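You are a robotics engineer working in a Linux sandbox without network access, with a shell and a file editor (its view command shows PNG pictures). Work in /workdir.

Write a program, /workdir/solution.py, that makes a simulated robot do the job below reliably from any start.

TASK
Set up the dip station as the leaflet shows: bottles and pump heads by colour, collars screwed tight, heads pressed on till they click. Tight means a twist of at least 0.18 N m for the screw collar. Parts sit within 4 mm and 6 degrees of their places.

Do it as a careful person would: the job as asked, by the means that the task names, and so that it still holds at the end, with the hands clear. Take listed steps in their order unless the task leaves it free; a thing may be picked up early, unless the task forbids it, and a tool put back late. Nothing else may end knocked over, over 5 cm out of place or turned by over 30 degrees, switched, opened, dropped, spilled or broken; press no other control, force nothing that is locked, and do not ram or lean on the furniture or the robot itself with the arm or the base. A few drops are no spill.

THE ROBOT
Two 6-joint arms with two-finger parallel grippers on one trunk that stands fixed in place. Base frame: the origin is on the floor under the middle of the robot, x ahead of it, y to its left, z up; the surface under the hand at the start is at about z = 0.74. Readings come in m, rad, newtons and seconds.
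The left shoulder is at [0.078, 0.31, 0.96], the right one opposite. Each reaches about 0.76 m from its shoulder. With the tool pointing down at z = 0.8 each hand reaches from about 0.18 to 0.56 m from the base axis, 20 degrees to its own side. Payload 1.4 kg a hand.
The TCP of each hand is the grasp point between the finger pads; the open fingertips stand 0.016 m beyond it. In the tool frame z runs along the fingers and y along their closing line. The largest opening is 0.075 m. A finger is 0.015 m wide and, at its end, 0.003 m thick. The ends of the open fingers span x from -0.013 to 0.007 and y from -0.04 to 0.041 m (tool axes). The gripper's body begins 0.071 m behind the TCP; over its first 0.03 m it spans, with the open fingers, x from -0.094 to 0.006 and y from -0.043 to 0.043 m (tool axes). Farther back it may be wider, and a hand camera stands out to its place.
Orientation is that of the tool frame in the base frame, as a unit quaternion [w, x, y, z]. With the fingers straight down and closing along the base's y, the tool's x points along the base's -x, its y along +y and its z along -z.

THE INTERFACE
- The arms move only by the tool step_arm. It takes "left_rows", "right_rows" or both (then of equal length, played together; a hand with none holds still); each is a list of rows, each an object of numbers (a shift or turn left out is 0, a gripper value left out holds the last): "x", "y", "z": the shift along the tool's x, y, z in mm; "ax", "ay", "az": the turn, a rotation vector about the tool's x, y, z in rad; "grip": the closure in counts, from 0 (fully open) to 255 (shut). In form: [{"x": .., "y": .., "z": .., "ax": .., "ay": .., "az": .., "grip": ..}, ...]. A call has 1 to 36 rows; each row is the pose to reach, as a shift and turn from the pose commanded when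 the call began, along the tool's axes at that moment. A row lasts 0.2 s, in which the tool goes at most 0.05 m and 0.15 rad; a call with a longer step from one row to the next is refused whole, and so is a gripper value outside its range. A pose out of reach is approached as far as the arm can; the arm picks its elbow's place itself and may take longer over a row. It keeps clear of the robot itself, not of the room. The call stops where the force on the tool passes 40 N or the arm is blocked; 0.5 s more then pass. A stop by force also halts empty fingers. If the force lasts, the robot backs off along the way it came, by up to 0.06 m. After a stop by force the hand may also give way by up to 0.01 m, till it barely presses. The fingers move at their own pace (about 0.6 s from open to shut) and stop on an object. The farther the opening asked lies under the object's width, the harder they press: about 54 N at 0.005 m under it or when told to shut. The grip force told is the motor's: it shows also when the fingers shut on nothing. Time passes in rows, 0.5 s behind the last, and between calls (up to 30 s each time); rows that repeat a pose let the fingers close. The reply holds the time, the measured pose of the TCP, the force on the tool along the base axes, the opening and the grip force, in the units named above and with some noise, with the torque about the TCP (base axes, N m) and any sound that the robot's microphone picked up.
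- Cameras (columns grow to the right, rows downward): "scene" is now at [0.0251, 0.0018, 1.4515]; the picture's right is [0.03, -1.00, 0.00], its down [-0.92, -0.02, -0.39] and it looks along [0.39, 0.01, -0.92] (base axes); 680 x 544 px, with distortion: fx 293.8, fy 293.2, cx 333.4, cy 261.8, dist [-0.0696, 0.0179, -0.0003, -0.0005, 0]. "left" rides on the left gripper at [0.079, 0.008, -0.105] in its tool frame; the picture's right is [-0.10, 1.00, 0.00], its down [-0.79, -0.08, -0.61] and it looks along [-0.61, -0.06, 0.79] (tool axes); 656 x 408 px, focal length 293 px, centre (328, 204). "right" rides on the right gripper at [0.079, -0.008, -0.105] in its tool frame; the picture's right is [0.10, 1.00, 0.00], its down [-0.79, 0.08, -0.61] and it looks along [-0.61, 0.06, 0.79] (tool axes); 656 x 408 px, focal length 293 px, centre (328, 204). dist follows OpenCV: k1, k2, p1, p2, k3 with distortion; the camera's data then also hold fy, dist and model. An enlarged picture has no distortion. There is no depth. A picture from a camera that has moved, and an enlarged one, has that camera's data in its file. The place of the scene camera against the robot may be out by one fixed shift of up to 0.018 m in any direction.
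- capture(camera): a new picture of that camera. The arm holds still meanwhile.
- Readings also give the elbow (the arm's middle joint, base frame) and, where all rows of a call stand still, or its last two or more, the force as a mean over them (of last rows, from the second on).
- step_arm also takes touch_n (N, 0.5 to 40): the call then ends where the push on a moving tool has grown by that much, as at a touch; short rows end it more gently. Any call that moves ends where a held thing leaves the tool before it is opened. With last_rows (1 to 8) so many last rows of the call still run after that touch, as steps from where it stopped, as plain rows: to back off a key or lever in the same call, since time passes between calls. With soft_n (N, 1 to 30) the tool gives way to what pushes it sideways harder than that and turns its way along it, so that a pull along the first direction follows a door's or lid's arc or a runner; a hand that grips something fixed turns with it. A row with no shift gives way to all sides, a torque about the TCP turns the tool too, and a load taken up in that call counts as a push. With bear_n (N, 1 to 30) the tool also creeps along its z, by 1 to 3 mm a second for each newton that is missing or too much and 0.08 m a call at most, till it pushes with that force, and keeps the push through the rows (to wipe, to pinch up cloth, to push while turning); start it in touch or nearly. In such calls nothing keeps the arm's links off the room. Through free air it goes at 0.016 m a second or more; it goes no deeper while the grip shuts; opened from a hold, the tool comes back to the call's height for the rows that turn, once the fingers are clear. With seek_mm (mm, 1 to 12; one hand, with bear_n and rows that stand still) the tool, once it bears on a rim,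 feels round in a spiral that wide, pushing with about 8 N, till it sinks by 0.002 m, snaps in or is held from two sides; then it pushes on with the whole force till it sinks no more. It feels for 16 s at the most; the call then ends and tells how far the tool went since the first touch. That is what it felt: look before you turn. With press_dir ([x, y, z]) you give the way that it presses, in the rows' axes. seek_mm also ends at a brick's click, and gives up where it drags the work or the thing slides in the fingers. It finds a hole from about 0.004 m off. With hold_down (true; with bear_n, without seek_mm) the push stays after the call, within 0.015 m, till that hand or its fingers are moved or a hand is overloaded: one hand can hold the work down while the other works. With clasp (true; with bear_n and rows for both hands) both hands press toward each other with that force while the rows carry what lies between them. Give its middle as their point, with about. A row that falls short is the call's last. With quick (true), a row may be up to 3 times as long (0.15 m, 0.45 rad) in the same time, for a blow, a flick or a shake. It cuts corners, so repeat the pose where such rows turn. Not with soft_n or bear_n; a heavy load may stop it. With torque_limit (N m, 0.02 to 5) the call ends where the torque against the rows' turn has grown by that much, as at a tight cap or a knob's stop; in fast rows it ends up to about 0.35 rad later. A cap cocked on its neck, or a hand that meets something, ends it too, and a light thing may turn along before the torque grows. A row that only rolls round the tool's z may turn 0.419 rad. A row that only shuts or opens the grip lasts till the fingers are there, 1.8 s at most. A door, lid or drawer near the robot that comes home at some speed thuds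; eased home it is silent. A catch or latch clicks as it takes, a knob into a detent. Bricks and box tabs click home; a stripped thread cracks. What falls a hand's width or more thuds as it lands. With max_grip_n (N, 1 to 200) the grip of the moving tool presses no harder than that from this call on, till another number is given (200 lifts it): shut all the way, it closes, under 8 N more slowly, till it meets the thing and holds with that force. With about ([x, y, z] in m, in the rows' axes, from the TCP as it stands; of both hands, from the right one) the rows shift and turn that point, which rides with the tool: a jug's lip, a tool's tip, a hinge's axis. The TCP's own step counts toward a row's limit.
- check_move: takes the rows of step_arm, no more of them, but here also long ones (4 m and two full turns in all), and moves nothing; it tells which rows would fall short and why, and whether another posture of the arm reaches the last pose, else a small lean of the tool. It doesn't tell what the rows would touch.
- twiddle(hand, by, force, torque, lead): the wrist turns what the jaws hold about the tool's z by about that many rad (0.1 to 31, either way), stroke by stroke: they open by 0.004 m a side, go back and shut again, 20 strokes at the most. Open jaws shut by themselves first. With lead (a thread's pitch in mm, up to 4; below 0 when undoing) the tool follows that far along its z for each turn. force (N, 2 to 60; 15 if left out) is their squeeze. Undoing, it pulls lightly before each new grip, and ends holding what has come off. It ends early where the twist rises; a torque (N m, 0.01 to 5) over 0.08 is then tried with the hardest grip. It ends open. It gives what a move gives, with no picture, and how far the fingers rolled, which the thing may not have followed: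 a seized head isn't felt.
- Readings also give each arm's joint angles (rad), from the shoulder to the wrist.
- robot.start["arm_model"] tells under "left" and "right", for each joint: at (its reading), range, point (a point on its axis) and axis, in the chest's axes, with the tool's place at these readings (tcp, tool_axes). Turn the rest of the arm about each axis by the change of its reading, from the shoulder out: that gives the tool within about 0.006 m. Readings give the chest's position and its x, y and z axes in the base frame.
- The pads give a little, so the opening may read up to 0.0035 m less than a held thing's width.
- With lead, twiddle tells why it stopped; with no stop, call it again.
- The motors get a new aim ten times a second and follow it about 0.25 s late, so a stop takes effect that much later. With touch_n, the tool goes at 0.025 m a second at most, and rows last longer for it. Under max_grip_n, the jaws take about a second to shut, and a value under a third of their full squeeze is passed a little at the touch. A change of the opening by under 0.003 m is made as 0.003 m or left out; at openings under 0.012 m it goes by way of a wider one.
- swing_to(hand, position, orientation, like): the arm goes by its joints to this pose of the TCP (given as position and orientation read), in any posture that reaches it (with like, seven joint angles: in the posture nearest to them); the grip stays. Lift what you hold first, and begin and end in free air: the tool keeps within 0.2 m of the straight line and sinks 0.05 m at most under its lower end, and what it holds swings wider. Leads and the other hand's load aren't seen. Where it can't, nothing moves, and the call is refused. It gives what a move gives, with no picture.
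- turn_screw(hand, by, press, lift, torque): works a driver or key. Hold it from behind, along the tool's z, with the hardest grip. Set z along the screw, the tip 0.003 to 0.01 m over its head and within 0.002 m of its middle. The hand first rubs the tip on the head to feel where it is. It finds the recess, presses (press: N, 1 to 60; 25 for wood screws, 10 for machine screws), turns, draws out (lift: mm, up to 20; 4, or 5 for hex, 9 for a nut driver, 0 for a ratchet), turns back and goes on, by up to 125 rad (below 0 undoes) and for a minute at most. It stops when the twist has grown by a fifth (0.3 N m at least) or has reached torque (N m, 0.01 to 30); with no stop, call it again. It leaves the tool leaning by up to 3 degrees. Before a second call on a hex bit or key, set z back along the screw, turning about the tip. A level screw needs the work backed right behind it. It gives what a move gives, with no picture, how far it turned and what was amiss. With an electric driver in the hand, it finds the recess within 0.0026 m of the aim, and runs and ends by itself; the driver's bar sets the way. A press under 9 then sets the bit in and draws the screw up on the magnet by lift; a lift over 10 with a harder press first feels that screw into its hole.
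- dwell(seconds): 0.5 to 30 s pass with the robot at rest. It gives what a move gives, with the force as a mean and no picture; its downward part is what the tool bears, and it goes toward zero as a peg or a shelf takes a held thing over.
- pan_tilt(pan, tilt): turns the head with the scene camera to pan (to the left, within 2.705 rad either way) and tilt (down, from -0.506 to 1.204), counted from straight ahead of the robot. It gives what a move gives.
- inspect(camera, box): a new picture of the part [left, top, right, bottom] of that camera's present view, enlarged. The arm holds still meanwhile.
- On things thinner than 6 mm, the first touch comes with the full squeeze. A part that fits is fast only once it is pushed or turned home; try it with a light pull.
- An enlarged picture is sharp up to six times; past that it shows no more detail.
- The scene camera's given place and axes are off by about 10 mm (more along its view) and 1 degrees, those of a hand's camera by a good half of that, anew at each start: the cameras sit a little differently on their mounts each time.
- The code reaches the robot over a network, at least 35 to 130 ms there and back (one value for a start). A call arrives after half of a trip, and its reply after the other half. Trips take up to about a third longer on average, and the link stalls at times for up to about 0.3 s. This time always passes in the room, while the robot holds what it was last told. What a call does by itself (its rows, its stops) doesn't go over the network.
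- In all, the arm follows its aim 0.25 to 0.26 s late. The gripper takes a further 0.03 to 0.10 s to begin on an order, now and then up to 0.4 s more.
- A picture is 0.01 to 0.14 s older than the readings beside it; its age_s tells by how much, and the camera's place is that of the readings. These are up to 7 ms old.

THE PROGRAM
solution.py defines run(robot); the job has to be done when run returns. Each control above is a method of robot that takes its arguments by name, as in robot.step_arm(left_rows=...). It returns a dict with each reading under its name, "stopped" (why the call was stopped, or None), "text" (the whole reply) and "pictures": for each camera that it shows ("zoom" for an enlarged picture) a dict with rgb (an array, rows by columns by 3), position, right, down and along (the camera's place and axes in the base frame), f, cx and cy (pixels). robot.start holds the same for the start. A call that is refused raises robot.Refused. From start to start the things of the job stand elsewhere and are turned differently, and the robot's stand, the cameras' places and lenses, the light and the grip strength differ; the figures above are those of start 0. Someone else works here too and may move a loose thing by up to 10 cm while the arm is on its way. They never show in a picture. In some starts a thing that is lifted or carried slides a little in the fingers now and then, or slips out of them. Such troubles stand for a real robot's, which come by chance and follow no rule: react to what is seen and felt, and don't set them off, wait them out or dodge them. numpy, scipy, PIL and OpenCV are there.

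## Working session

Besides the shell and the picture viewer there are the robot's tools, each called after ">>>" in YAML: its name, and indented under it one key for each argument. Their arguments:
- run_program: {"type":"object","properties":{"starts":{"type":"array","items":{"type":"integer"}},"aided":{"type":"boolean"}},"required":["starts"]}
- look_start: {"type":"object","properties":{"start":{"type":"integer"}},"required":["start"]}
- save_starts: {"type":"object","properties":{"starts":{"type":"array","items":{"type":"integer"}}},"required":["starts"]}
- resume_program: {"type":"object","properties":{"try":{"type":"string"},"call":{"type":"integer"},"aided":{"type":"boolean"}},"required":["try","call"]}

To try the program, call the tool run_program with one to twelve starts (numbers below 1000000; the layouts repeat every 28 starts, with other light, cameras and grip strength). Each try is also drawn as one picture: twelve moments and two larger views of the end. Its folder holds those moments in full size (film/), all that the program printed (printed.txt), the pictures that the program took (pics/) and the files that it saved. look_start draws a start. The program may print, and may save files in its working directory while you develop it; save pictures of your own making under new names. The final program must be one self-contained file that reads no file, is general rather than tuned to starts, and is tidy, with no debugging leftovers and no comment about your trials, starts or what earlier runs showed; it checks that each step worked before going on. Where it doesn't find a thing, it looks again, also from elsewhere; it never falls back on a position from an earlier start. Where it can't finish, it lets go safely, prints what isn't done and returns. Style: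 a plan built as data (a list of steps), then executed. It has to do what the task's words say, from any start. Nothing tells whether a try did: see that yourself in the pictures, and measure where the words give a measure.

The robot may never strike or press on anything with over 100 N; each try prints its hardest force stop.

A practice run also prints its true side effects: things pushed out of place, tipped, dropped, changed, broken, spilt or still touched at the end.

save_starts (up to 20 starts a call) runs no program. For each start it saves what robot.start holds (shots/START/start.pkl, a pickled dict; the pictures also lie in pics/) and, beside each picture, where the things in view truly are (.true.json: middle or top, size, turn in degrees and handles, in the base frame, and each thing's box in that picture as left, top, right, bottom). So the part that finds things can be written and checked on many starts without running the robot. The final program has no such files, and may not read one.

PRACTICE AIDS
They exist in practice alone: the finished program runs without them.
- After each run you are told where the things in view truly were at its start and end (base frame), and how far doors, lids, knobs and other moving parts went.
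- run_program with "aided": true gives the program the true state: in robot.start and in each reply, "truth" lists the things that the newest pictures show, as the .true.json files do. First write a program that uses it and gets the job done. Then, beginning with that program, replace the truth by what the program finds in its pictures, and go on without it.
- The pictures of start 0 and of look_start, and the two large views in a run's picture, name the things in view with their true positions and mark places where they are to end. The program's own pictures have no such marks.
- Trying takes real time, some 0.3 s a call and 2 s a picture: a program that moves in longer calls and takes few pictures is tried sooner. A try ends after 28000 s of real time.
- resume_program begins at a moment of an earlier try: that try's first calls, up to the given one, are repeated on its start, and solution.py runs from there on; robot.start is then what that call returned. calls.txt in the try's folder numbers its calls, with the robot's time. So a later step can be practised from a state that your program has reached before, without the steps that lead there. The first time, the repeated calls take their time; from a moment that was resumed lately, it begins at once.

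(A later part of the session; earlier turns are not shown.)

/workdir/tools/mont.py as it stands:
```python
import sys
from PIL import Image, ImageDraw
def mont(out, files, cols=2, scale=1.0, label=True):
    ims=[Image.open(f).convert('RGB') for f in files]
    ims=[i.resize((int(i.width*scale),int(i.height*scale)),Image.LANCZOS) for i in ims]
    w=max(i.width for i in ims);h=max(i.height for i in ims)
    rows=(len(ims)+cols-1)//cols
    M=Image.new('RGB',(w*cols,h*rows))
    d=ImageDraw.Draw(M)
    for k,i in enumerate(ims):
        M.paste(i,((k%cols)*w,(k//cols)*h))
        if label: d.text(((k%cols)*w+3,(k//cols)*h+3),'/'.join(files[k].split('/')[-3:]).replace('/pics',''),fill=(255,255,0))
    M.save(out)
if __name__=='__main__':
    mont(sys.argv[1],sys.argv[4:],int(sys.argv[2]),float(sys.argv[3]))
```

```bash
cd /workdir; cat > tools/kin.py <<'E'
import numpy as np
from scipy.spatial.transform import Rotation as Ro
def rot(a,t): return Ro.from_rotvec(np.asarray(a,float)*t).as_matrix()
def quat2R(q): return Ro.from_quat([*q[1:],q[0]]).as_matrix()
def T(R,p):
    M=np.eye(4);M[:3,:3]=R;M[:3,3]=p;return M
def tool(az,tilt):
    return rot([0,0,1],az)@rot([0,1,0],-tilt)@np.diag([-1.,1,-1])
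class Arm:
    J=[0,1,3,4,5,6]
    def __init__(s,st,h):
        m=st['arm_model'][h];c=np.array([0,0,.96])
        s.at=np.array(m['at'])[s.J];s.rng=np.array(m['range'])[s.J]
        s.P=np.array(m['point'])[s.J]+c;s.A=np.array(m['axis'])[s.J];s.A/=np.linalg.norm(s.A,axis=1)[:,None]
        s.T0=T(Ro.from_matrix(np.array(m['tool_axes']).T).as_matrix(),np.array(m['tcp'])+c)
    def fk(s,q):
        M=np.eye(4);P=[];A=[]
        for i in range(6):
            P.append(M[:3,:3]@s.P[i]+M[:3,3]);A.append(M[:3,:3]@s.A[i])
            R=rot(s.A[i],q[i]-s.at[i]);M=M@T(R,s.P[i]-R@s.P[i])
        M=M@s.T0;P=np.array(P);A=np.array(A)
        J=np.vstack([np.cross(A,M[:3,3]-P).T,A.T])
        return M,J,P
    def ik(s,G,q=None):
        q=(s.at if q is None else q).copy()
        for it in range(80):
            M,J,_=s.fk(q)
            e=np.r_[G[:3,3]-M[:3,3],Ro.from_matrix(G[:3,:3]@M[:3,:3].T).as_rotvec()]
            if np.abs(e).max()<1e-4: return q,True
            W=np.array([1,1,1,.2,.2,.2])
            Jw=J*W[:,None]
            d=np.linalg.solve(Jw.T@Jw+1e-4*np.eye(6),Jw.T@(e*W))
            q=np.clip(q+d*min(1,.4/np.abs(d).max()),s.rng[:,0],s.rng[:,1])
        return q,False
E
cat > /tmp/c.py <<'E'
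import sys;sys.path.insert(0,'tools')
from kin import *
import pickle
np.set_printoptions(precision=2,suppress=True,linewidth=170)
st=pickle.load(open('shots/0/start.pkl','rb'))
a=Arm(st,'right')
for name,y in(('green',-.085),('yellow',0),('red',.085)):
  for z in(.87,.94,1.02):
    o=[]
    for th in(30,35,40,45,50,55,60,70,80):
        ok=[az for az in range(-70,121,5) if (lambda r:r[1] and r[0][2]>.3)(a.ik(T(tool(np.radians(az),np.radians(th)),[.603,y,z])))]
        o.append(f"{th}:{ok[0]}..{ok[-1]}" if ok else f"{th}:-")
    print(name,z,*o)
E
python3 /tmp/c.py
cat > solution.py <<'E'
import numpy as np, pickle
def run(robot):
    r=robot.inspect(camera='scene',box=[400,130,620,400])
    r=robot.inspect(camera='scene',box=[490,160,600,260])
    r=robot.inspect(camera='left',box=[200,140,460,300])
    print(r['text'])
    try:
        print(robot.pan_tilt(pan=0,tilt=1.0)['text'])
    except robot.Refused as e: print('ref',e)
    import time
    t=time.time()
    r=robot.step_arm(left_rows=[{'grip':128}]*3);print(r['text'],list(r['pictures']),time.time()-t);t=time.time()
    r=robot.capture(camera='left');print(r['text'],list(r['pictures']),time.time()-t);t=time.time()
    r=robot.step_arm(left_rows=[{'grip':255}]*3);print(r['text'],list(r['pictures']),time.time()-t);t=time.time()
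    r=robot.capture(camera='left');print(r['text'],list(r['pictures']),time.time()-t);t=time.time()
    r=robot.check_move(left_rows=[{'x':-500}]);print(r,time.time()-t);t=time.time()
E
```

```text
green 0.87 30:-10..55 35:-25..65 40:-30..75 45:-35..80 50:-40..80 55:-40..85 60:-45..85 70:-45..90 80:-45..90
green 0.94 30:- 35:-5..45 40:-20..60 45:-25..70 50:-30..75 55:-35..80 60:-40..80 70:-45..85 80:-45..90
green 1.02 30:- 35:- 40:- 45:-5..50 50:-15..60 55:-25..65 60:-30..75 70:-35..80 80:-45..85
yellow 0.87 30:- 35:25..30 40:0..60 45:-15..70 50:-20..75 55:-25..80 60:-25..85 70:-30..90 80:-35..95
yellow 0.94 30:- 35:- 40:- 45:0..55 50:-10..70 55:-15..75 60:-20..80 70:-30..85 80:-35..95
yellow 1.02 30:- 35:- 40:- 45:- 50:15..45 55:0..60 60:-10..70 70:-20..80 80:-30..90
red 0.87 30:- 35:- 40:- 45:- 50:10..60 55:0..70 60:-5..75 70:-15..85 80:-20..90
red 0.94 30:- 35:- 40:- 45:- 50:- 55:10..60 60:0..70 70:-10..80 80:-20..90
red 1.02 30:- 35:- 40:- 45:- 50:- 55:- 60:20..50 70:0..70 80:-15..85
```

>>> run_program:
  starts: [11]
  aided: true

```text
start 11: the program ran to its end; ended at 4 s after 9 calls; force stops 0; side effects: none; picture: runs/003_start11/film.png
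truly, at the start (base frame, m): drip pan middle [0.38, 0.155, 0.752], turned -111.0 degrees; red dip bottle middle [0.549, 0.307, 0.801], turned -85.0 degrees; pump middle [0.628, -0.24, 0.826], turned -90.0 degrees; yellow dip bottle middle [0.52, 0.197, 0.801], turned -68.0 degrees; pump middle [0.628, -0.3, 0.826], turned -90.0 degrees; green dip bottle middle [0.528, 0.406, 0.801], turned -94.0 degrees; pump middle [0.628, -0.36, 0.826], turned -90.0 degrees; screw collar middle [0.564, -0.197, 0.749], turned -89.0 degrees; red pump head middle [0.329, -0.153, 0.752], turned -157.0 degrees; screw collar middle [0.522, -0.27, 0.749], turned -61.0 degrees; yellow pump head middle [0.423, -0.325, 0.752], turned -150.0 degrees; screw collar middle [0.564, -0.337, 0.749], turned -123.0 degrees; green pump head middle [0.393, -0.118, 0.752], turned 163.0 degrees
truly, at the end (base frame, m): drip pan middle [0.38, 0.155, 0.752], turned -111.0 degrees; red dip bottle middle [0.549, 0.307, 0.801], turned -85.0 degrees; pump middle [0.628, -0.24, 0.826], turned -90.0 degrees; yellow dip bottle middle [0.52, 0.197, 0.801], turned -68.0 degrees; pump middle [0.628, -0.3, 0.826], turned -90.0 degrees; green dip bottle middle [0.528, 0.406, 0.801], turned -94.0 degrees; pump middle [0.628, -0.36, 0.826], turned -90.0 degrees; screw collar middle [0.564, -0.197, 0.749], turned -89.0 degrees; red pump head middle [0.329, -0.153, 0.752], turned -157.0 degrees; screw collar middle [0.522, -0.27, 0.749], turned -61.0 degrees; yellow pump head middle [0.423, -0.325, 0.752], turned -150.0 degrees; screw collar middle [0.564, -0.337, 0.749], turned -123.0 degrees; green pump head middle [0.393, -0.118, 0.752], turned 163.0 degrees
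1]
left joints allow a turn about the tool's z of: [2.967, -1.222]
chest position: [0.0001, -0.0, 0.9602]
chest axes: [[1.0, 0.0, 0.0], [0.0, 1.0, 0.0], [0.0, 0.0, 1.0]] [] 0.6790895462036133
taken ['left'] 0.40378689765930176
{'stopped': None, 'text': 'left hand would fall short: row 1 (row 1: joint 4 at its end (1 is at the shoulder); short by 0.45 m and 0.0 rad; no clear posture reaches the last pose from here)', 'left hand would fall short': 'row 1 (row 1: joint 4 at its end (1 is at the shoulder); short by 0.45 m and 0.0 rad; no clear posture reaches the last pose from here)', 'truth': [{'name': 'drip pan', 'centre': [0.38, 0.155, 0.752], 'size': [0.22, 0.05, 0.024], 'yaw': -111.0, 'tilt': 0, 'foot_top_z': [0.74, 0.764]}, {'name': 'red dip bottle', 'centre': [0.549, 0.307, 0.801], 'size': [0.048, 0.048, 0.122], 'yaw': -85.0, 'tilt': 0, 'foot_top_z': [0.74, 0.862]}, {'name': 'pump', 'centre': [0.628, -0.24, 0.826], 'size': [0.026, 0.026, 0.152], 'yaw': -90.0, 'tilt': 0, 'foot_top_z': [0.75, 0.902]}, {'name': 'yellow dip bottle', 'centre': [0.52, 0.197, 0.801], 'size': [0.048, 0.048, 0.122], 'yaw': -68.0, 'tilt': 0, 'foot_top_z': [0.74, 0.862]}, {'name': 'pump', 'centre': [0.628, -0.3, 0.826], 'size': [0.026, 0.026, 0.152], 'yaw': -90.0, 'tilt': 0, 'foot_top_z': [0.75, 0.902]}, {'name': 'green dip bottle', 'centre': [0.528, 0.406, 0.801], 'size': [0.048, 0.048, 0.122], 'yaw': -94.0, 'tilt': 0, 'foot_top_z': [0.74, 0.862]}, {'name': 'pump', 'centre': [0.628, -0.36, 0.826], 'size': [0.026, 0.026, 0.152], 'yaw': -90.0, 'tilt': 0, 'foot_top_z': [0.75, 0.902]}, {'name': 'screw collar', 'centre': [0.564, -0.197, 0.749], 'size': [0.038, 0.036, 0.018], 'yaw': -89.0, 'tilt': 0, 'foot_top_z': [0.74, 0.758]}, {'name': 'red pump head', 'centre': [0.329, -0.153, 0.752], 'size': [0.03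, 0.063, 0.024], 'yaw': -157.0, 'tilt': 0, 'foot_top_z': [0.74, 0.764]}, {'name': 'screw collar', 'centre': [0.522, -0.27, 0.749], 'size': [0.038, 0.036, 0.018], 'yaw': -61.0, 'tilt': 0, 'foot_top_z': [0.74, 0.758]}, {'name': 'yellow pump head', 'centre': [0.423, -0.325, 0.752], 'size': [0.03, 0.063, 0.024], 'yaw': -150.0, 'tilt': 0, 'foot_top_z': [0.74, 0.764]}, {'name': 'screw collar', 'centre': [0.564, -0.337, 0.749], 'size': [0.038, 0.036, 0.018], 'yaw': -123.0, 'tilt': 0, 'foot_top_z': [0.74, 0.758]}, {'name': 'green pump head', 'centre': [0.393, -0.118, 0.752], 'size': [0.03, 0.063, 0.024], 'yaw': 163.0, 'tilt': 0, 'foot_top_z': [0.74, 0.764]}], 'pictures': {}} 0.13132572174072266
```

```bash
cd /workdir; cut -c1-250 runs/003_start11/printed.txt; cat runs/003_start11/calls.txt; ls runs/003_start11/pics/*.png;  python3 tools/mont.py view/a.png 2 1 runs/003_start11/pics/00[1-9]*.png
```

```text
2.52 times; it has an f, cx and cy of its own
ref no such method
clock: 1.8
left_position: [0.2602, 0.0891, 1.0196]
left_orientation: [0.003, 0.005, 1.0, 0.0]
left_force: [0.1, -0.4, 0.8]
left_mean force: [-0.08, 0.38, -0.01]
left_torque: [0.03, 0.01, -0.01]
left_opening: 0.037
left_gripper_force: 0.1
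left_joint angles: [0.716, 0.201, 0.0, 1.443, 1.491, 1.576, 0.707]
left_elbow: [0.1151, 0.252, 1.219]
right_position: [0.2373, -0.4873, 1.0197]
right_orientation: [0.001, 0.006, 1.0, -0.006]
right_force: [-0.4, 0.5, 0.1]
right_mean force: [0.01, -0.03, -0.07]
right_torque: [-0.01, 0.01, -0.02]
right_opening: 0.075
right_gripper_force: 0.1
right_joint angles: [-0.698, 0.07, 0.0, 1.595, 1.468, 1.58, -0.688]
right_elbow: [0.09, -0.3251, 1.2231]
left joints allow a turn about the tool's z of: [2.967, -1.222]
chest position: [0.0001, -0.0, 0.9602]
chest axes: [[1.0, 0.0, 0.0], [0.0, 1.0, 0.0], [0.0, 0.0, 1.0]] [] 0.7024266719818115
taken ['left'] 0.4241523742675781
clock: 3.3
left_position: [0.2602, 0.0891, 1.0196]
left_orientation: [0.003, 0.005, 1.0, 0.0]
left_force: [0.1, -0.2, 0.2]
left_mean force: [-0.12, 0.01, 0.07]
left_torque: [0.01, -0.01, -0.02]
left_opening: 0.0
left_gripper_force: 43.9
left_joint angles: [0.716, 0.201, 0.0, 1.443, 1.491, 1.576, 0.707]
left_elbow: [0.1151, 0.252, 1.219]
right_position: [0.2373, -0.4873, 1.0197]
right_orientation: [0.001, 0.006, 1.0, -0.006]
right_force: [-0.1, -0.8, -1.2]
right_mean force: [-0.22, -0.04, 0.13]
right_torque: [-0.01, 0.0, 0.04]
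right_opening: 0.075
right_gripper_force: 0.1
right_joint angles: [-0.698, 0.07, 0.0, 1.595, 1.468, 1.58, -0.688]
right_elbow: [0.09, -0.3251, 1.2231]
left joints allow a turn about the tool's z of: [2.967, -1.222]
chest position: [0.0001, -0.0, 0.9602]
chest axes: [[1.0, 0.0, 0.0], [0.0, 1.0, 0.0], [0.0, 0.0, 1.0]] [] 0.6790895462036133
taken ['left'] 0.40378689765930176
{'stopped': None, 'text': 'left hand would fall short: row 1 (row 1: joint 4 at its end (1 is at the shoulder); short by 0.45 m and 0.0 rad; no clear posture reaches the last pose from here)', 'left hand would fall short': 'row 1 (row 1: joint 4 at i
1 0.1 s inspect
2 0.2 s inspect
3 0.3 s inspect
4 1.8 s step_arm
5 1.9 s capture
6 3.3 s step_arm
7 3.4 s capture
8 3.5 s check_move
runs/003_start11/pics/000_left.png
runs/003_start11/pics/000_right.png
runs/003_start11/pics/000_scene.png
runs/003_start11/pics/001_zoom.png
runs/003_start11/pics/002_zoom.png
runs/003_start11/pics/003_zoom.png
runs/003_start11/pics/005_left.png
runs/003_start11/pics/007_left.png
```

View /workdir/view/a.png

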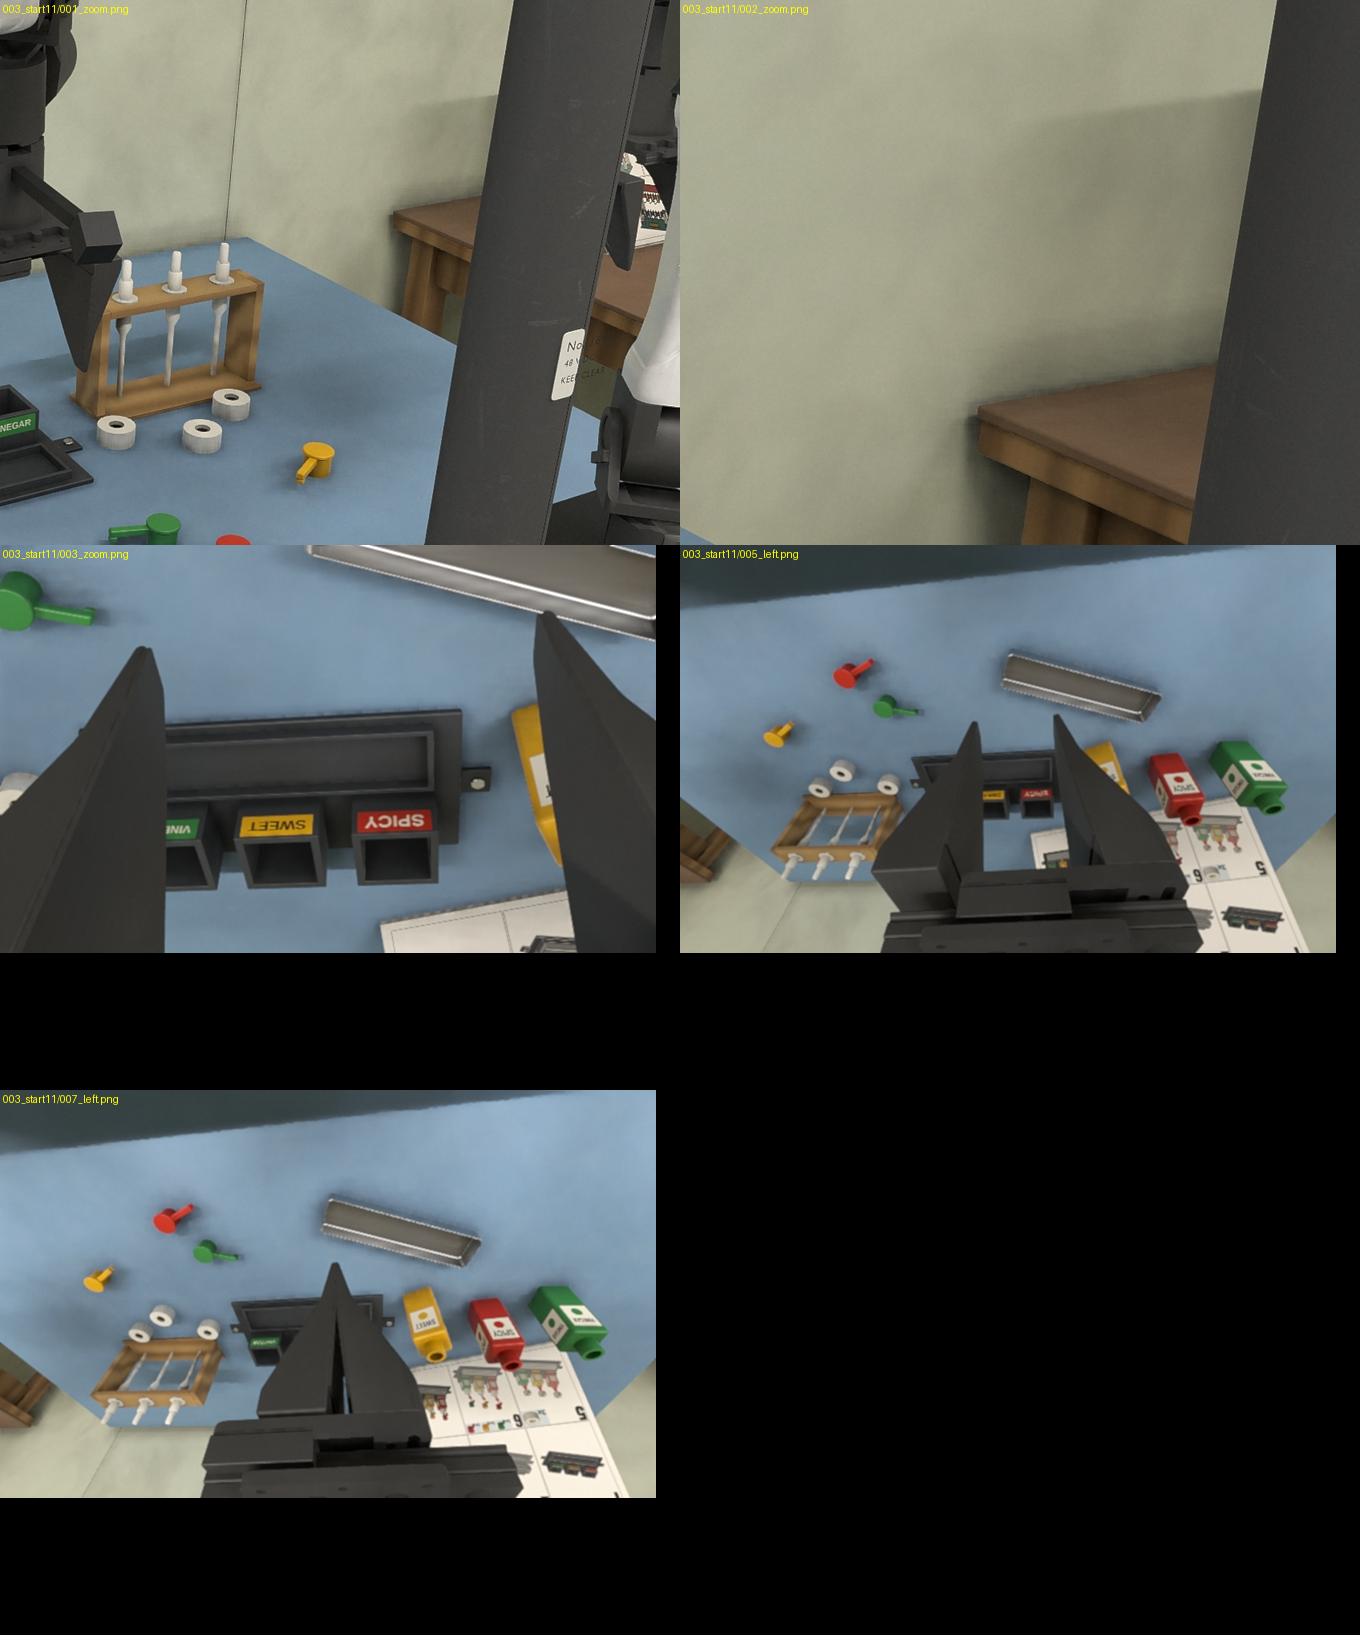

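```bash
cd /workdir; cat > tools/base.py <<'E'
import numpy as np, pickle, time
from scipy.spatial.transform import Rotation as Ro
def rot(a,t): return Ro.from_rotvec(np.asarray(a,float)*t).as_matrix()
def quat2R(q): return Ro.from_quat([*q[1:],q[0]]).as_matrix()
def T(R,p):
    M=np.eye(4);M[:3,:3]=R;M[:3,3]=p;return M
def tool(az,tilt):
    return rot([0,0,1],np.radians(az))@rot([0,1,0],-np.radians(tilt))@np.diag([-1.,1,-1])
def rv(R): return Ro.from_matrix(R).as_rotvec()
class H:
    def __init__(s,robot,h):
        s.robot=robot;s.h=h;s.r=robot.start;s.cmd=s.pose()
    def pose(s): return T(quat2R(s.r[s.h+'_orientation']),s.r[s.h+'_position'])
    def rows(s,G,step=.03,astep=.12,grip=None,hold=1):
        D=np.linalg.inv(s.cmd)@G;v=rv(D[:3,:3]);t=D[:3,3]
        n=int(max(1,np.ceil(np.linalg.norm(t)/step),np.ceil(np.linalg.norm(v)/astep)))
        n=min(n,36-hold)
        o=[]
        for k in list(range(1,n+1))+[n]*hold:
            a=k/n;d=dict(zip(('x','y','z','ax','ay','az'),map(float,np.r_[t*a*1000,v*a])))
            if grip is not None:d['grip']=grip
            o.append(d)
        return o
    def go(s,G,step=.03,grip=None,hold=1,**kw):
        s.r=s.robot.step_arm(**{s.h+'_rows':s.rows(G,step=step,grip=grip,hold=hold)},**kw);s.cmd=G.copy()
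        if s.r['stopped']: print('STOP',s.r['stopped'])
        return s.r
E
cat > /tmp/body.py <<'E'
def run(robot):
    log=[];n=[0]
    hs={h:H(robot,h) for h in('left','right')}
    def snap(h,tag,box=None,cam=None):
        cam=cam or h
        r=robot.capture(camera=cam) if box is None else robot.inspect(camera=cam,box=box)
        p=r['pictures'][cam if box is None else 'zoom']
        log.append(dict(tag=tag,hand=cam,pic=p,read={a:{k:v for k,v in hs[a].r.items() if k not in('pictures','text','truth','arm_model')} for a in hs},cmd={a:hs[a].cmd.copy() for a in hs}))
    park={'left':T(tool(0,0),[.26,.44,1.02]),'right':T(tool(0,0),[.26,-.44,1.02])}
    for h in hs: hs[h].go(park[h])
    for h,sg in(('right',1),('left',-1)):
        a=hs[h]
        a.go(T(tool(0,0),[.30,-.25*sg,1.0]))
        for g in(0,64,128,190,255,0):
            a.go(a.cmd,grip=g,hold=3);snap(h,'grip')
        P=[(0,0,.30,-.1,1.02),(0,0,.36,0,.97),(20,10,.42,-.05,.95),(30,20,.46,-.05,.92),(0,20,.48,0,.90),(0,0,.47,-.02,.88),(0,10,.49,0,.86),(40,30,.50,-.05,.92),(60,30,.52,-.10,.94),(30,45,.55,-.02,.93),(30,45,.58,0,.90),(0,45,.55,0,.92),(-15,45,.55,0,.92),(30,60,.56,0,.95),(70,50,.56,-.08,.95),(30,30,.5,-.08,.97),(20,0,.40,-.1,.95),(-30,0,.38,.0,.95),(-50,10,.36,.05,.95),(70,0,.40,-.15,.95),(90,15,.48,-.15,.95),(45,15,.44,-.12,.9),(10,15,.44,-.03,.9),(10,35,.46,-.03,.9),(10,25,.36,-.03,.92),(20,35,.3,-.1,1.0)]
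        for az,ti,x,y,z in P:
            if h=='left': z=max(z,.92)
            a.go(T(tool(az*sg,ti),[x,y*sg,z]));snap(h,'st')
        if h=='right':
            Q=[(0,20,.45,-.3,.95),(0,35,.55,-.3,.92),(0,45,.57,-.3,.90),(30,45,.57,-.33,.92),(-30,45,.57,-.27,.92),(0,15,.50,-.25,.85),(0,20,.49,-.25,.81),(0,30,.47,-.25,.82),(0,0,.33,-.29,.83),(0,25,.32,-.29,.81),(-60,25,.32,-.27,.81),(-60,0,.33,-.14,.83),(0,20,.33,-.15,.82),(0,0,.30,-.25,1.0)]
        else:
            Q=[(0,0,.36,.17,.95),(30,0,.38,.17,.85),(30,25,.36,.17,.84),(-30,15,.37,.17,.86),(0,30,.45,.21,.93),(0,45,.47,.21,.90),(20,45,.55,.38,.92),(40,35,.55,.34,.93),(0,0,.30,.25,1.0)]
        for az,ti,x,y,z in Q:
            a.go(T(tool(az,ti),[x,y,z]));snap(h,'parts')
        a.go(park[h])
    pickle.dump(dict(log=log,start={k:v for k,v in robot.start.items() if k!='pictures'}),open('log.pkl','wb'))
E
cat tools/base.py /tmp/body.py > solution.py
```

```text
(no output)
```

>>> run_program:
  starts: [0,8]

```text
start 0: the program ran to its end; ended at 175 s after 180 calls; force stops 0; side effects: none; picture: runs/004_start0/film.png
truly, at the start (base frame, m): drip pan middle [0.38, 0.172, 0.752], turned -61.0 degrees; red dip bottle middle [0.68, 0.226, 0.801], turned -93.0 degrees; pump middle [0.628, -0.24, 0.826], turned -90.0 degrees; yellow dip bottle middle [0.525, 0.213, 0.801], turned -97.0 degrees; pump middle [0.628, -0.3, 0.826], turned -90.0 degrees; green dip bottle middle [0.627, 0.407, 0.801], turned -46.0 degrees; pump middle [0.628, -0.36, 0.826], turned -90.0 degrees; screw collar middle [0.56, -0.216, 0.749], turned -94.0 degrees; red pump head middle [0.343, -0.15, 0.752], turned 172.0 degrees; screw collar middle [0.484, -0.251, 0.749], turned -95.0 degrees; yellow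 pump head middle [0.335, -0.29, 0.752], turned -168.0 degrees; screw collar middle [0.56, -0.371, 0.749], turned -85.0 degrees; green pump head middle [0.42, -0.017, 0.752], turned -151.0 degrees
truly, at the end (base frame, m): drip pan middle [0.38, 0.172, 0.752], turned -61.0 degrees; red dip bottle middle [0.68, 0.226, 0.801], turned -93.0 degrees; pump middle [0.628, -0.24, 0.826], turned -90.0 degrees; yellow dip bottle middle [0.525, 0.213, 0.801], turned -97.0 degrees; pump middle [0.628, -0.3, 0.826], turned -90.0 degrees; green dip bottle middle [0.627, 0.407, 0.801], turned -46.0 degrees; pump middle [0.628, -0.36, 0.826], turned -90.0 degrees; screw collar middle [0.56, -0.216, 0.749], turned -94.0 degrees; red pump head middle [0.343, -0.15, 0.752], turned 172.0 degrees; screw collar middle [0.484, -0.251, 0.749], turned -95.0 degrees; yellow pump head middle [0.335, -0.29, 0.752], turned -168.0 degrees; screw collar middle [0.56, -0.371, 0.749], turned -85.0 degrees; green pump head middle [0.42, -0.017, 0.752], turned -151.0 degrees

start 8: the program ran to its end; ended at 182 s after 180 calls; force stops 0; side effects: none; picture: runs/004_start8/film.png
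truly, at the start (base frame, m): drip pan middle [0.412, 0.22, 0.752], turned -83.0 degrees; red dip bottle middle [0.686, 0.201, 0.801], turned -87.0 degrees; pump middle [0.628, -0.24, 0.826], turned -90.0 degrees; yellow dip bottle middle [0.535, 0.243, 0.801], turned -69.0 degrees; pump middle [0.628, -0.3, 0.826], turned -90.0 degrees; green dip bottle middle [0.584, 0.395, 0.801], turned -70.0 degrees; pump middle [0.628, -0.36, 0.826], turned -90.0 degrees; screw collar middle [0.516, -0.211, 0.749], turned -64.0 degrees; red pump head middle [0.367, -0.214, 0.752], turned -147.0 degrees; screw collar middle [0.538, -0.275, 0.749], turned -88.0 degrees; yellow pump head middle [0.467, -0.4, 0.752], turned 169.0 degrees; screw collar middle [0.555, -0.394, 0.749], turned -90.0 degrees; green pump head middle [0.445, -0.068, 0.752], turned -151.0 degrees
truly, at the end (base frame, m): drip pan middle [0.412, 0.22, 0.752], turned -83.0 degrees; red dip bottle middle [0.686, 0.201, 0.801], turned -87.0 degrees; pump middle [0.628, -0.24, 0.826], turned -90.0 degrees; yellow dip bottle middle [0.535, 0.243, 0.801], turned -69.0 degrees; pump middle [0.628, -0.3, 0.826], turned -90.0 degrees; green dip bottle middle [0.584, 0.395, 0.801], turned -70.0 degrees; pump middle [0.628, -0.36, 0.826], turned -90.0 degrees; screw collar middle [0.516, -0.211, 0.749], turned -64.0 degrees; red pump head middle [0.367, -0.214, 0.752], turned -147.0 degrees; screw collar middle [0.538, -0.275, 0.749], turned -88.0 degrees; yellow pump head middle [0.467, -0.4, 0.752], turned 169.0 degrees; screw collar middle [0.555, -0.394, 0.749], turned -90.0 degrees; green pump head middle [0.445, -0.068, 0.752], turned -151.0 degrees
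```

```bash
cd /workdir; ls runs/004_start0; cat > /tmp/d.py <<'E'
import sys;sys.path.insert(0,'tools')
from base import *
from PIL import Image,ImageDraw
np.set_printoptions(precision=1,suppress=True,linewidth=170)
L=pickle.load(open('runs/004_start0/log.pkl','rb'))['log']
for i,e in enumerate(L):
    h=e['hand'];r=e['read'][h];M=T(quat2R(r[h+'_orientation']),r[h+'_position']);C=e['cmd'][h]
    if i<46 and i>4:print(i,e['tag'],(M[:3,3]-C[:3,3])*1000,np.degrees(rv(M[:3,:3]@C[:3,:3].T)),r[h+'_force'],r[h+'_torque'])
def sheet(ids,out,cols=4,sc=.6):
    w,hh=int(656*sc),int(408*sc)
    M=Image.new('RGB',(w*cols,hh*((len(ids)+cols-1)//cols)));d=ImageDraw.Draw(M)
    for k,i in enumerate(ids):
        M.paste(Image.fromarray(L[i]['pic']['rgb']).rotate(180).resize((w,hh),Image.LANCZOS),(k%cols*w,k//cols*hh));d.text((k%cols*w+2,k//cols*hh+2),str(i),fill=(255,255,0))
    M.save(out)
sheet(list(range(6,32))+[32,33],'view/a.png');sheet(list(range(34,45))+list(range(78,87)),'view/b.png')
E
python3 /tmp/d.py
```

```text
calls.txt
film
film.png
log.pkl
pics
printed.txt
solution.py
5 grip [-1.1 -0.9  1. ] [0.1 0.1 0.3] [-0.4, -0.4, -0.1] [0.03, -0.03, 0.02]
6 st [5.4 5.1 0.3] [ 1.8 -1.9  0.7] [-1.9, -1.4, -0.9] [0.09, -0.07, -0.02]
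7 st [ 0.7 -9.2  8. ] [ 3.7 -3.8  0.5] [-2.5, -2.9, -2.2] [0.16, -0.2, 0.02]
8 st [-16.5 -19.9   6.3] [ 0.3  0.7 -0.5] [3.0, 2.1, 1.2] [-0.02, 0.01, -0.05]
9 st [-14.  -21.8   6.8] [-0.3  0.4 -0.8] [1.3, 1.1, 1.3] [-0.03, 0.03, -0.05]
10 st [-12.5 -18.1  11. ] [ 0.9 -0.4  0.6] [-0.6, -0.1, 1.1] [0.0, 0.0, 0.03]
11 st [25.3  0.9 12.2] [  5.4 -11.6  -0.6] [-4.1, -1.7, -1.6] [0.25, -0.4, -0.06]
12 st [-17.3 -21.9   7.8] [ 0.1 -0.3  0.5] [3.6, 2.6, 1.1] [0.02, 0.04, 0.02]
13 st [-16.3 -21.    9.3] [-0.4 -1.4 -1. ] [2.1, 1.3, 1.0] [-0.02, 0.02, -0.03]
14 st [-14.4 -21.   12.8] [ 0.6 -2.9 -1.1] [-2.7, -0.4, -1.1] [0.0, 0.0, -0.03]
15 st [-18.7 -19.2  15.1] [ 0.1 -1.8  0.9] [-0.5, -0.8, 1.0] [0.01, 0.04, 0.0]
16 st [-17.2 -20.1  14.6] [ 0.4 -1.7  0.6] [-2.3, -1.0, 0.6] [-0.02, 0.02, 0.01]
17 st [-15.3 -16.8  11. ] [ 0.7 -2.   0.8] [0.2, -0.3, -0.6] [0.0, 0.03, 0.02]
18 st [-15.1 -18.3  14.3] [ 0.7 -1.9  0.6] [0.7, 0.8, 0.3] [0.04, -0.01, 0.09]
19 st [-17.2 -22.2   8.6] [ 0.1 -1.2 -0.9] [1.6, 1.6, 0.1] [-0.02, 0.03, -0.04]
20 st [-13.2 -21.5  15. ] [ 0.2 -2.8 -1. ] [-3.2, -0.2, -0.7] [-0.02, -0.07, -0.02]
21 st [-16.1 -17.9   9.5] [ 0.7 -2.2  0.8] [-0.5, -0.4, -0.4] [0.03, -0.02, 0.04]
22 st [-15.8 -19.    7.7] [ 1.1 -2.3  0.4] [-0.9, -1.3, -0.7] [0.01, -0.02, 0.01]
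23 st [-16.2 -21.    7.7] [ 0.9 -1.9  0.7] [1.3, 0.6, 0.8] [0.0, 0.01, 0.01]
24 st [-16.7 -19.1   9.5] [ 1.3 -2.   0.7] [-1.7, -2.1, 0.2] [0.01, 0.0, -0.01]
25 st [-17.7 -21.    4.7] [ 0.  -1.8 -0.8] [-0.4, -0.5, 0.1] [-0.06, -0.01, 0.0]
26 st [-14.6 -21.3  11.2] [ 0.1 -2.5 -0.6] [-1.9, -0.3, -1.3] [-0.02, 0.0, -0.03]
27 st [-16.9 -19.8   7.6] [ 0.5 -1.3  0.9] [2.7, 0.8, -0.3] [0.01, 0.03, 0.04]
28 st [-13.3 -17.9  10. ] [ 1.  -2.4  0.4] [-3.2, -1.3, 0.2] [0.02, -0.02, 0.02]
29 st [-17.7 -20.5   7.4] [ 0.7 -0.8 -0.1] [1.9, 1.3, -0.3] [0.0, 0.03, -0.04]
30 st [-12.7 -18.6   6.9] [ 0.7 -2.6  0.6] [1.3, 2.7, -0.3] [0.03, -0.03, 0.05]
31 st [-14.5 -18.5   2.5] [ 0.9 -2.5 -0.5] [1.0, 1.5, 1.3] [0.03, -0.07, -0.03]
32 parts [-16.4 -20.7   7.7] [ 0.1 -2.6 -0.5] [-2.6, 1.2, -0.8] [-0.04, -0.03, -0.02]
33 parts [-19.6 -22.1   8.9] [ 0.  -1.4  0. ] [-0.4, 0.2, -0.2] [-0.01, 0.05, -0.03]
34 parts [-18.8 -21.9   6.5] [-0.  -0.8  0.1] [2.4, 0.4, -0.1] [-0.05, 0.05, -0.02]
35 parts [-13.7 -22.1  12.6] [ 0.1 -2.6 -1.1] [-2.5, 0.2, -0.5] [-0.03, -0.03, 0.0]
36 parts [-13.1 -17.7  14.2] [ 0.7 -2.5  1.1] [-2.4, -1.0, 0.5] [0.01, -0.03, 0.04]
37 parts [-11.4 -19.6  10.2] [ 0.2 -2.8 -0.7] [-2.4, -0.2, -0.1] [-0.05, 0.0, -0.06]
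38 parts [-15.4 -18.6   6.5] [ 0.4 -1.1 -0.4] [1.8, 0.3, -0.9] [0.01, 0.07, -0.01]
39 parts [-15.  -17.9   5.6] [ 0.7 -0.9 -0. ] [2.6, -0.3, -0.8] [0.03, 0.04, 0.0]
40 parts [-10.6 -18.1   2.7] [ 0.2 -2.4 -0.5] [1.8, -1.0, -1.0] [-0.01, -0.03, 0.02]
41 parts [-14.  -19.1   2.2] [ 0.5 -1.2 -0.5] [1.1, 0.4, -0.4] [-0.02, 0.06, 0.01]
42 parts [ -9.5 -17.1   2.8] [ 0.9 -2.3  0.5] [-1.0, -0.5, 0.0] [-0.01, -0.01, 0.04]
43 parts [ -9.6 -19.3   4.9] [ 0.1 -2.4  0.4] [-0.5, -1.4, 0.8] [0.02, -0.04, 0.02]
44 parts [-13.7 -17.7   2.6] [ 0.7 -1.1 -0.7] [1.3, 0.2, -0.4] [0.03, 0.02, 0.02]
45 parts [-15.8 -21.8   1.2] [-0.1 -2.5 -0.5] [-1.6, 0.4, -0.5] [-0.01, -0.05, -0.05]
```

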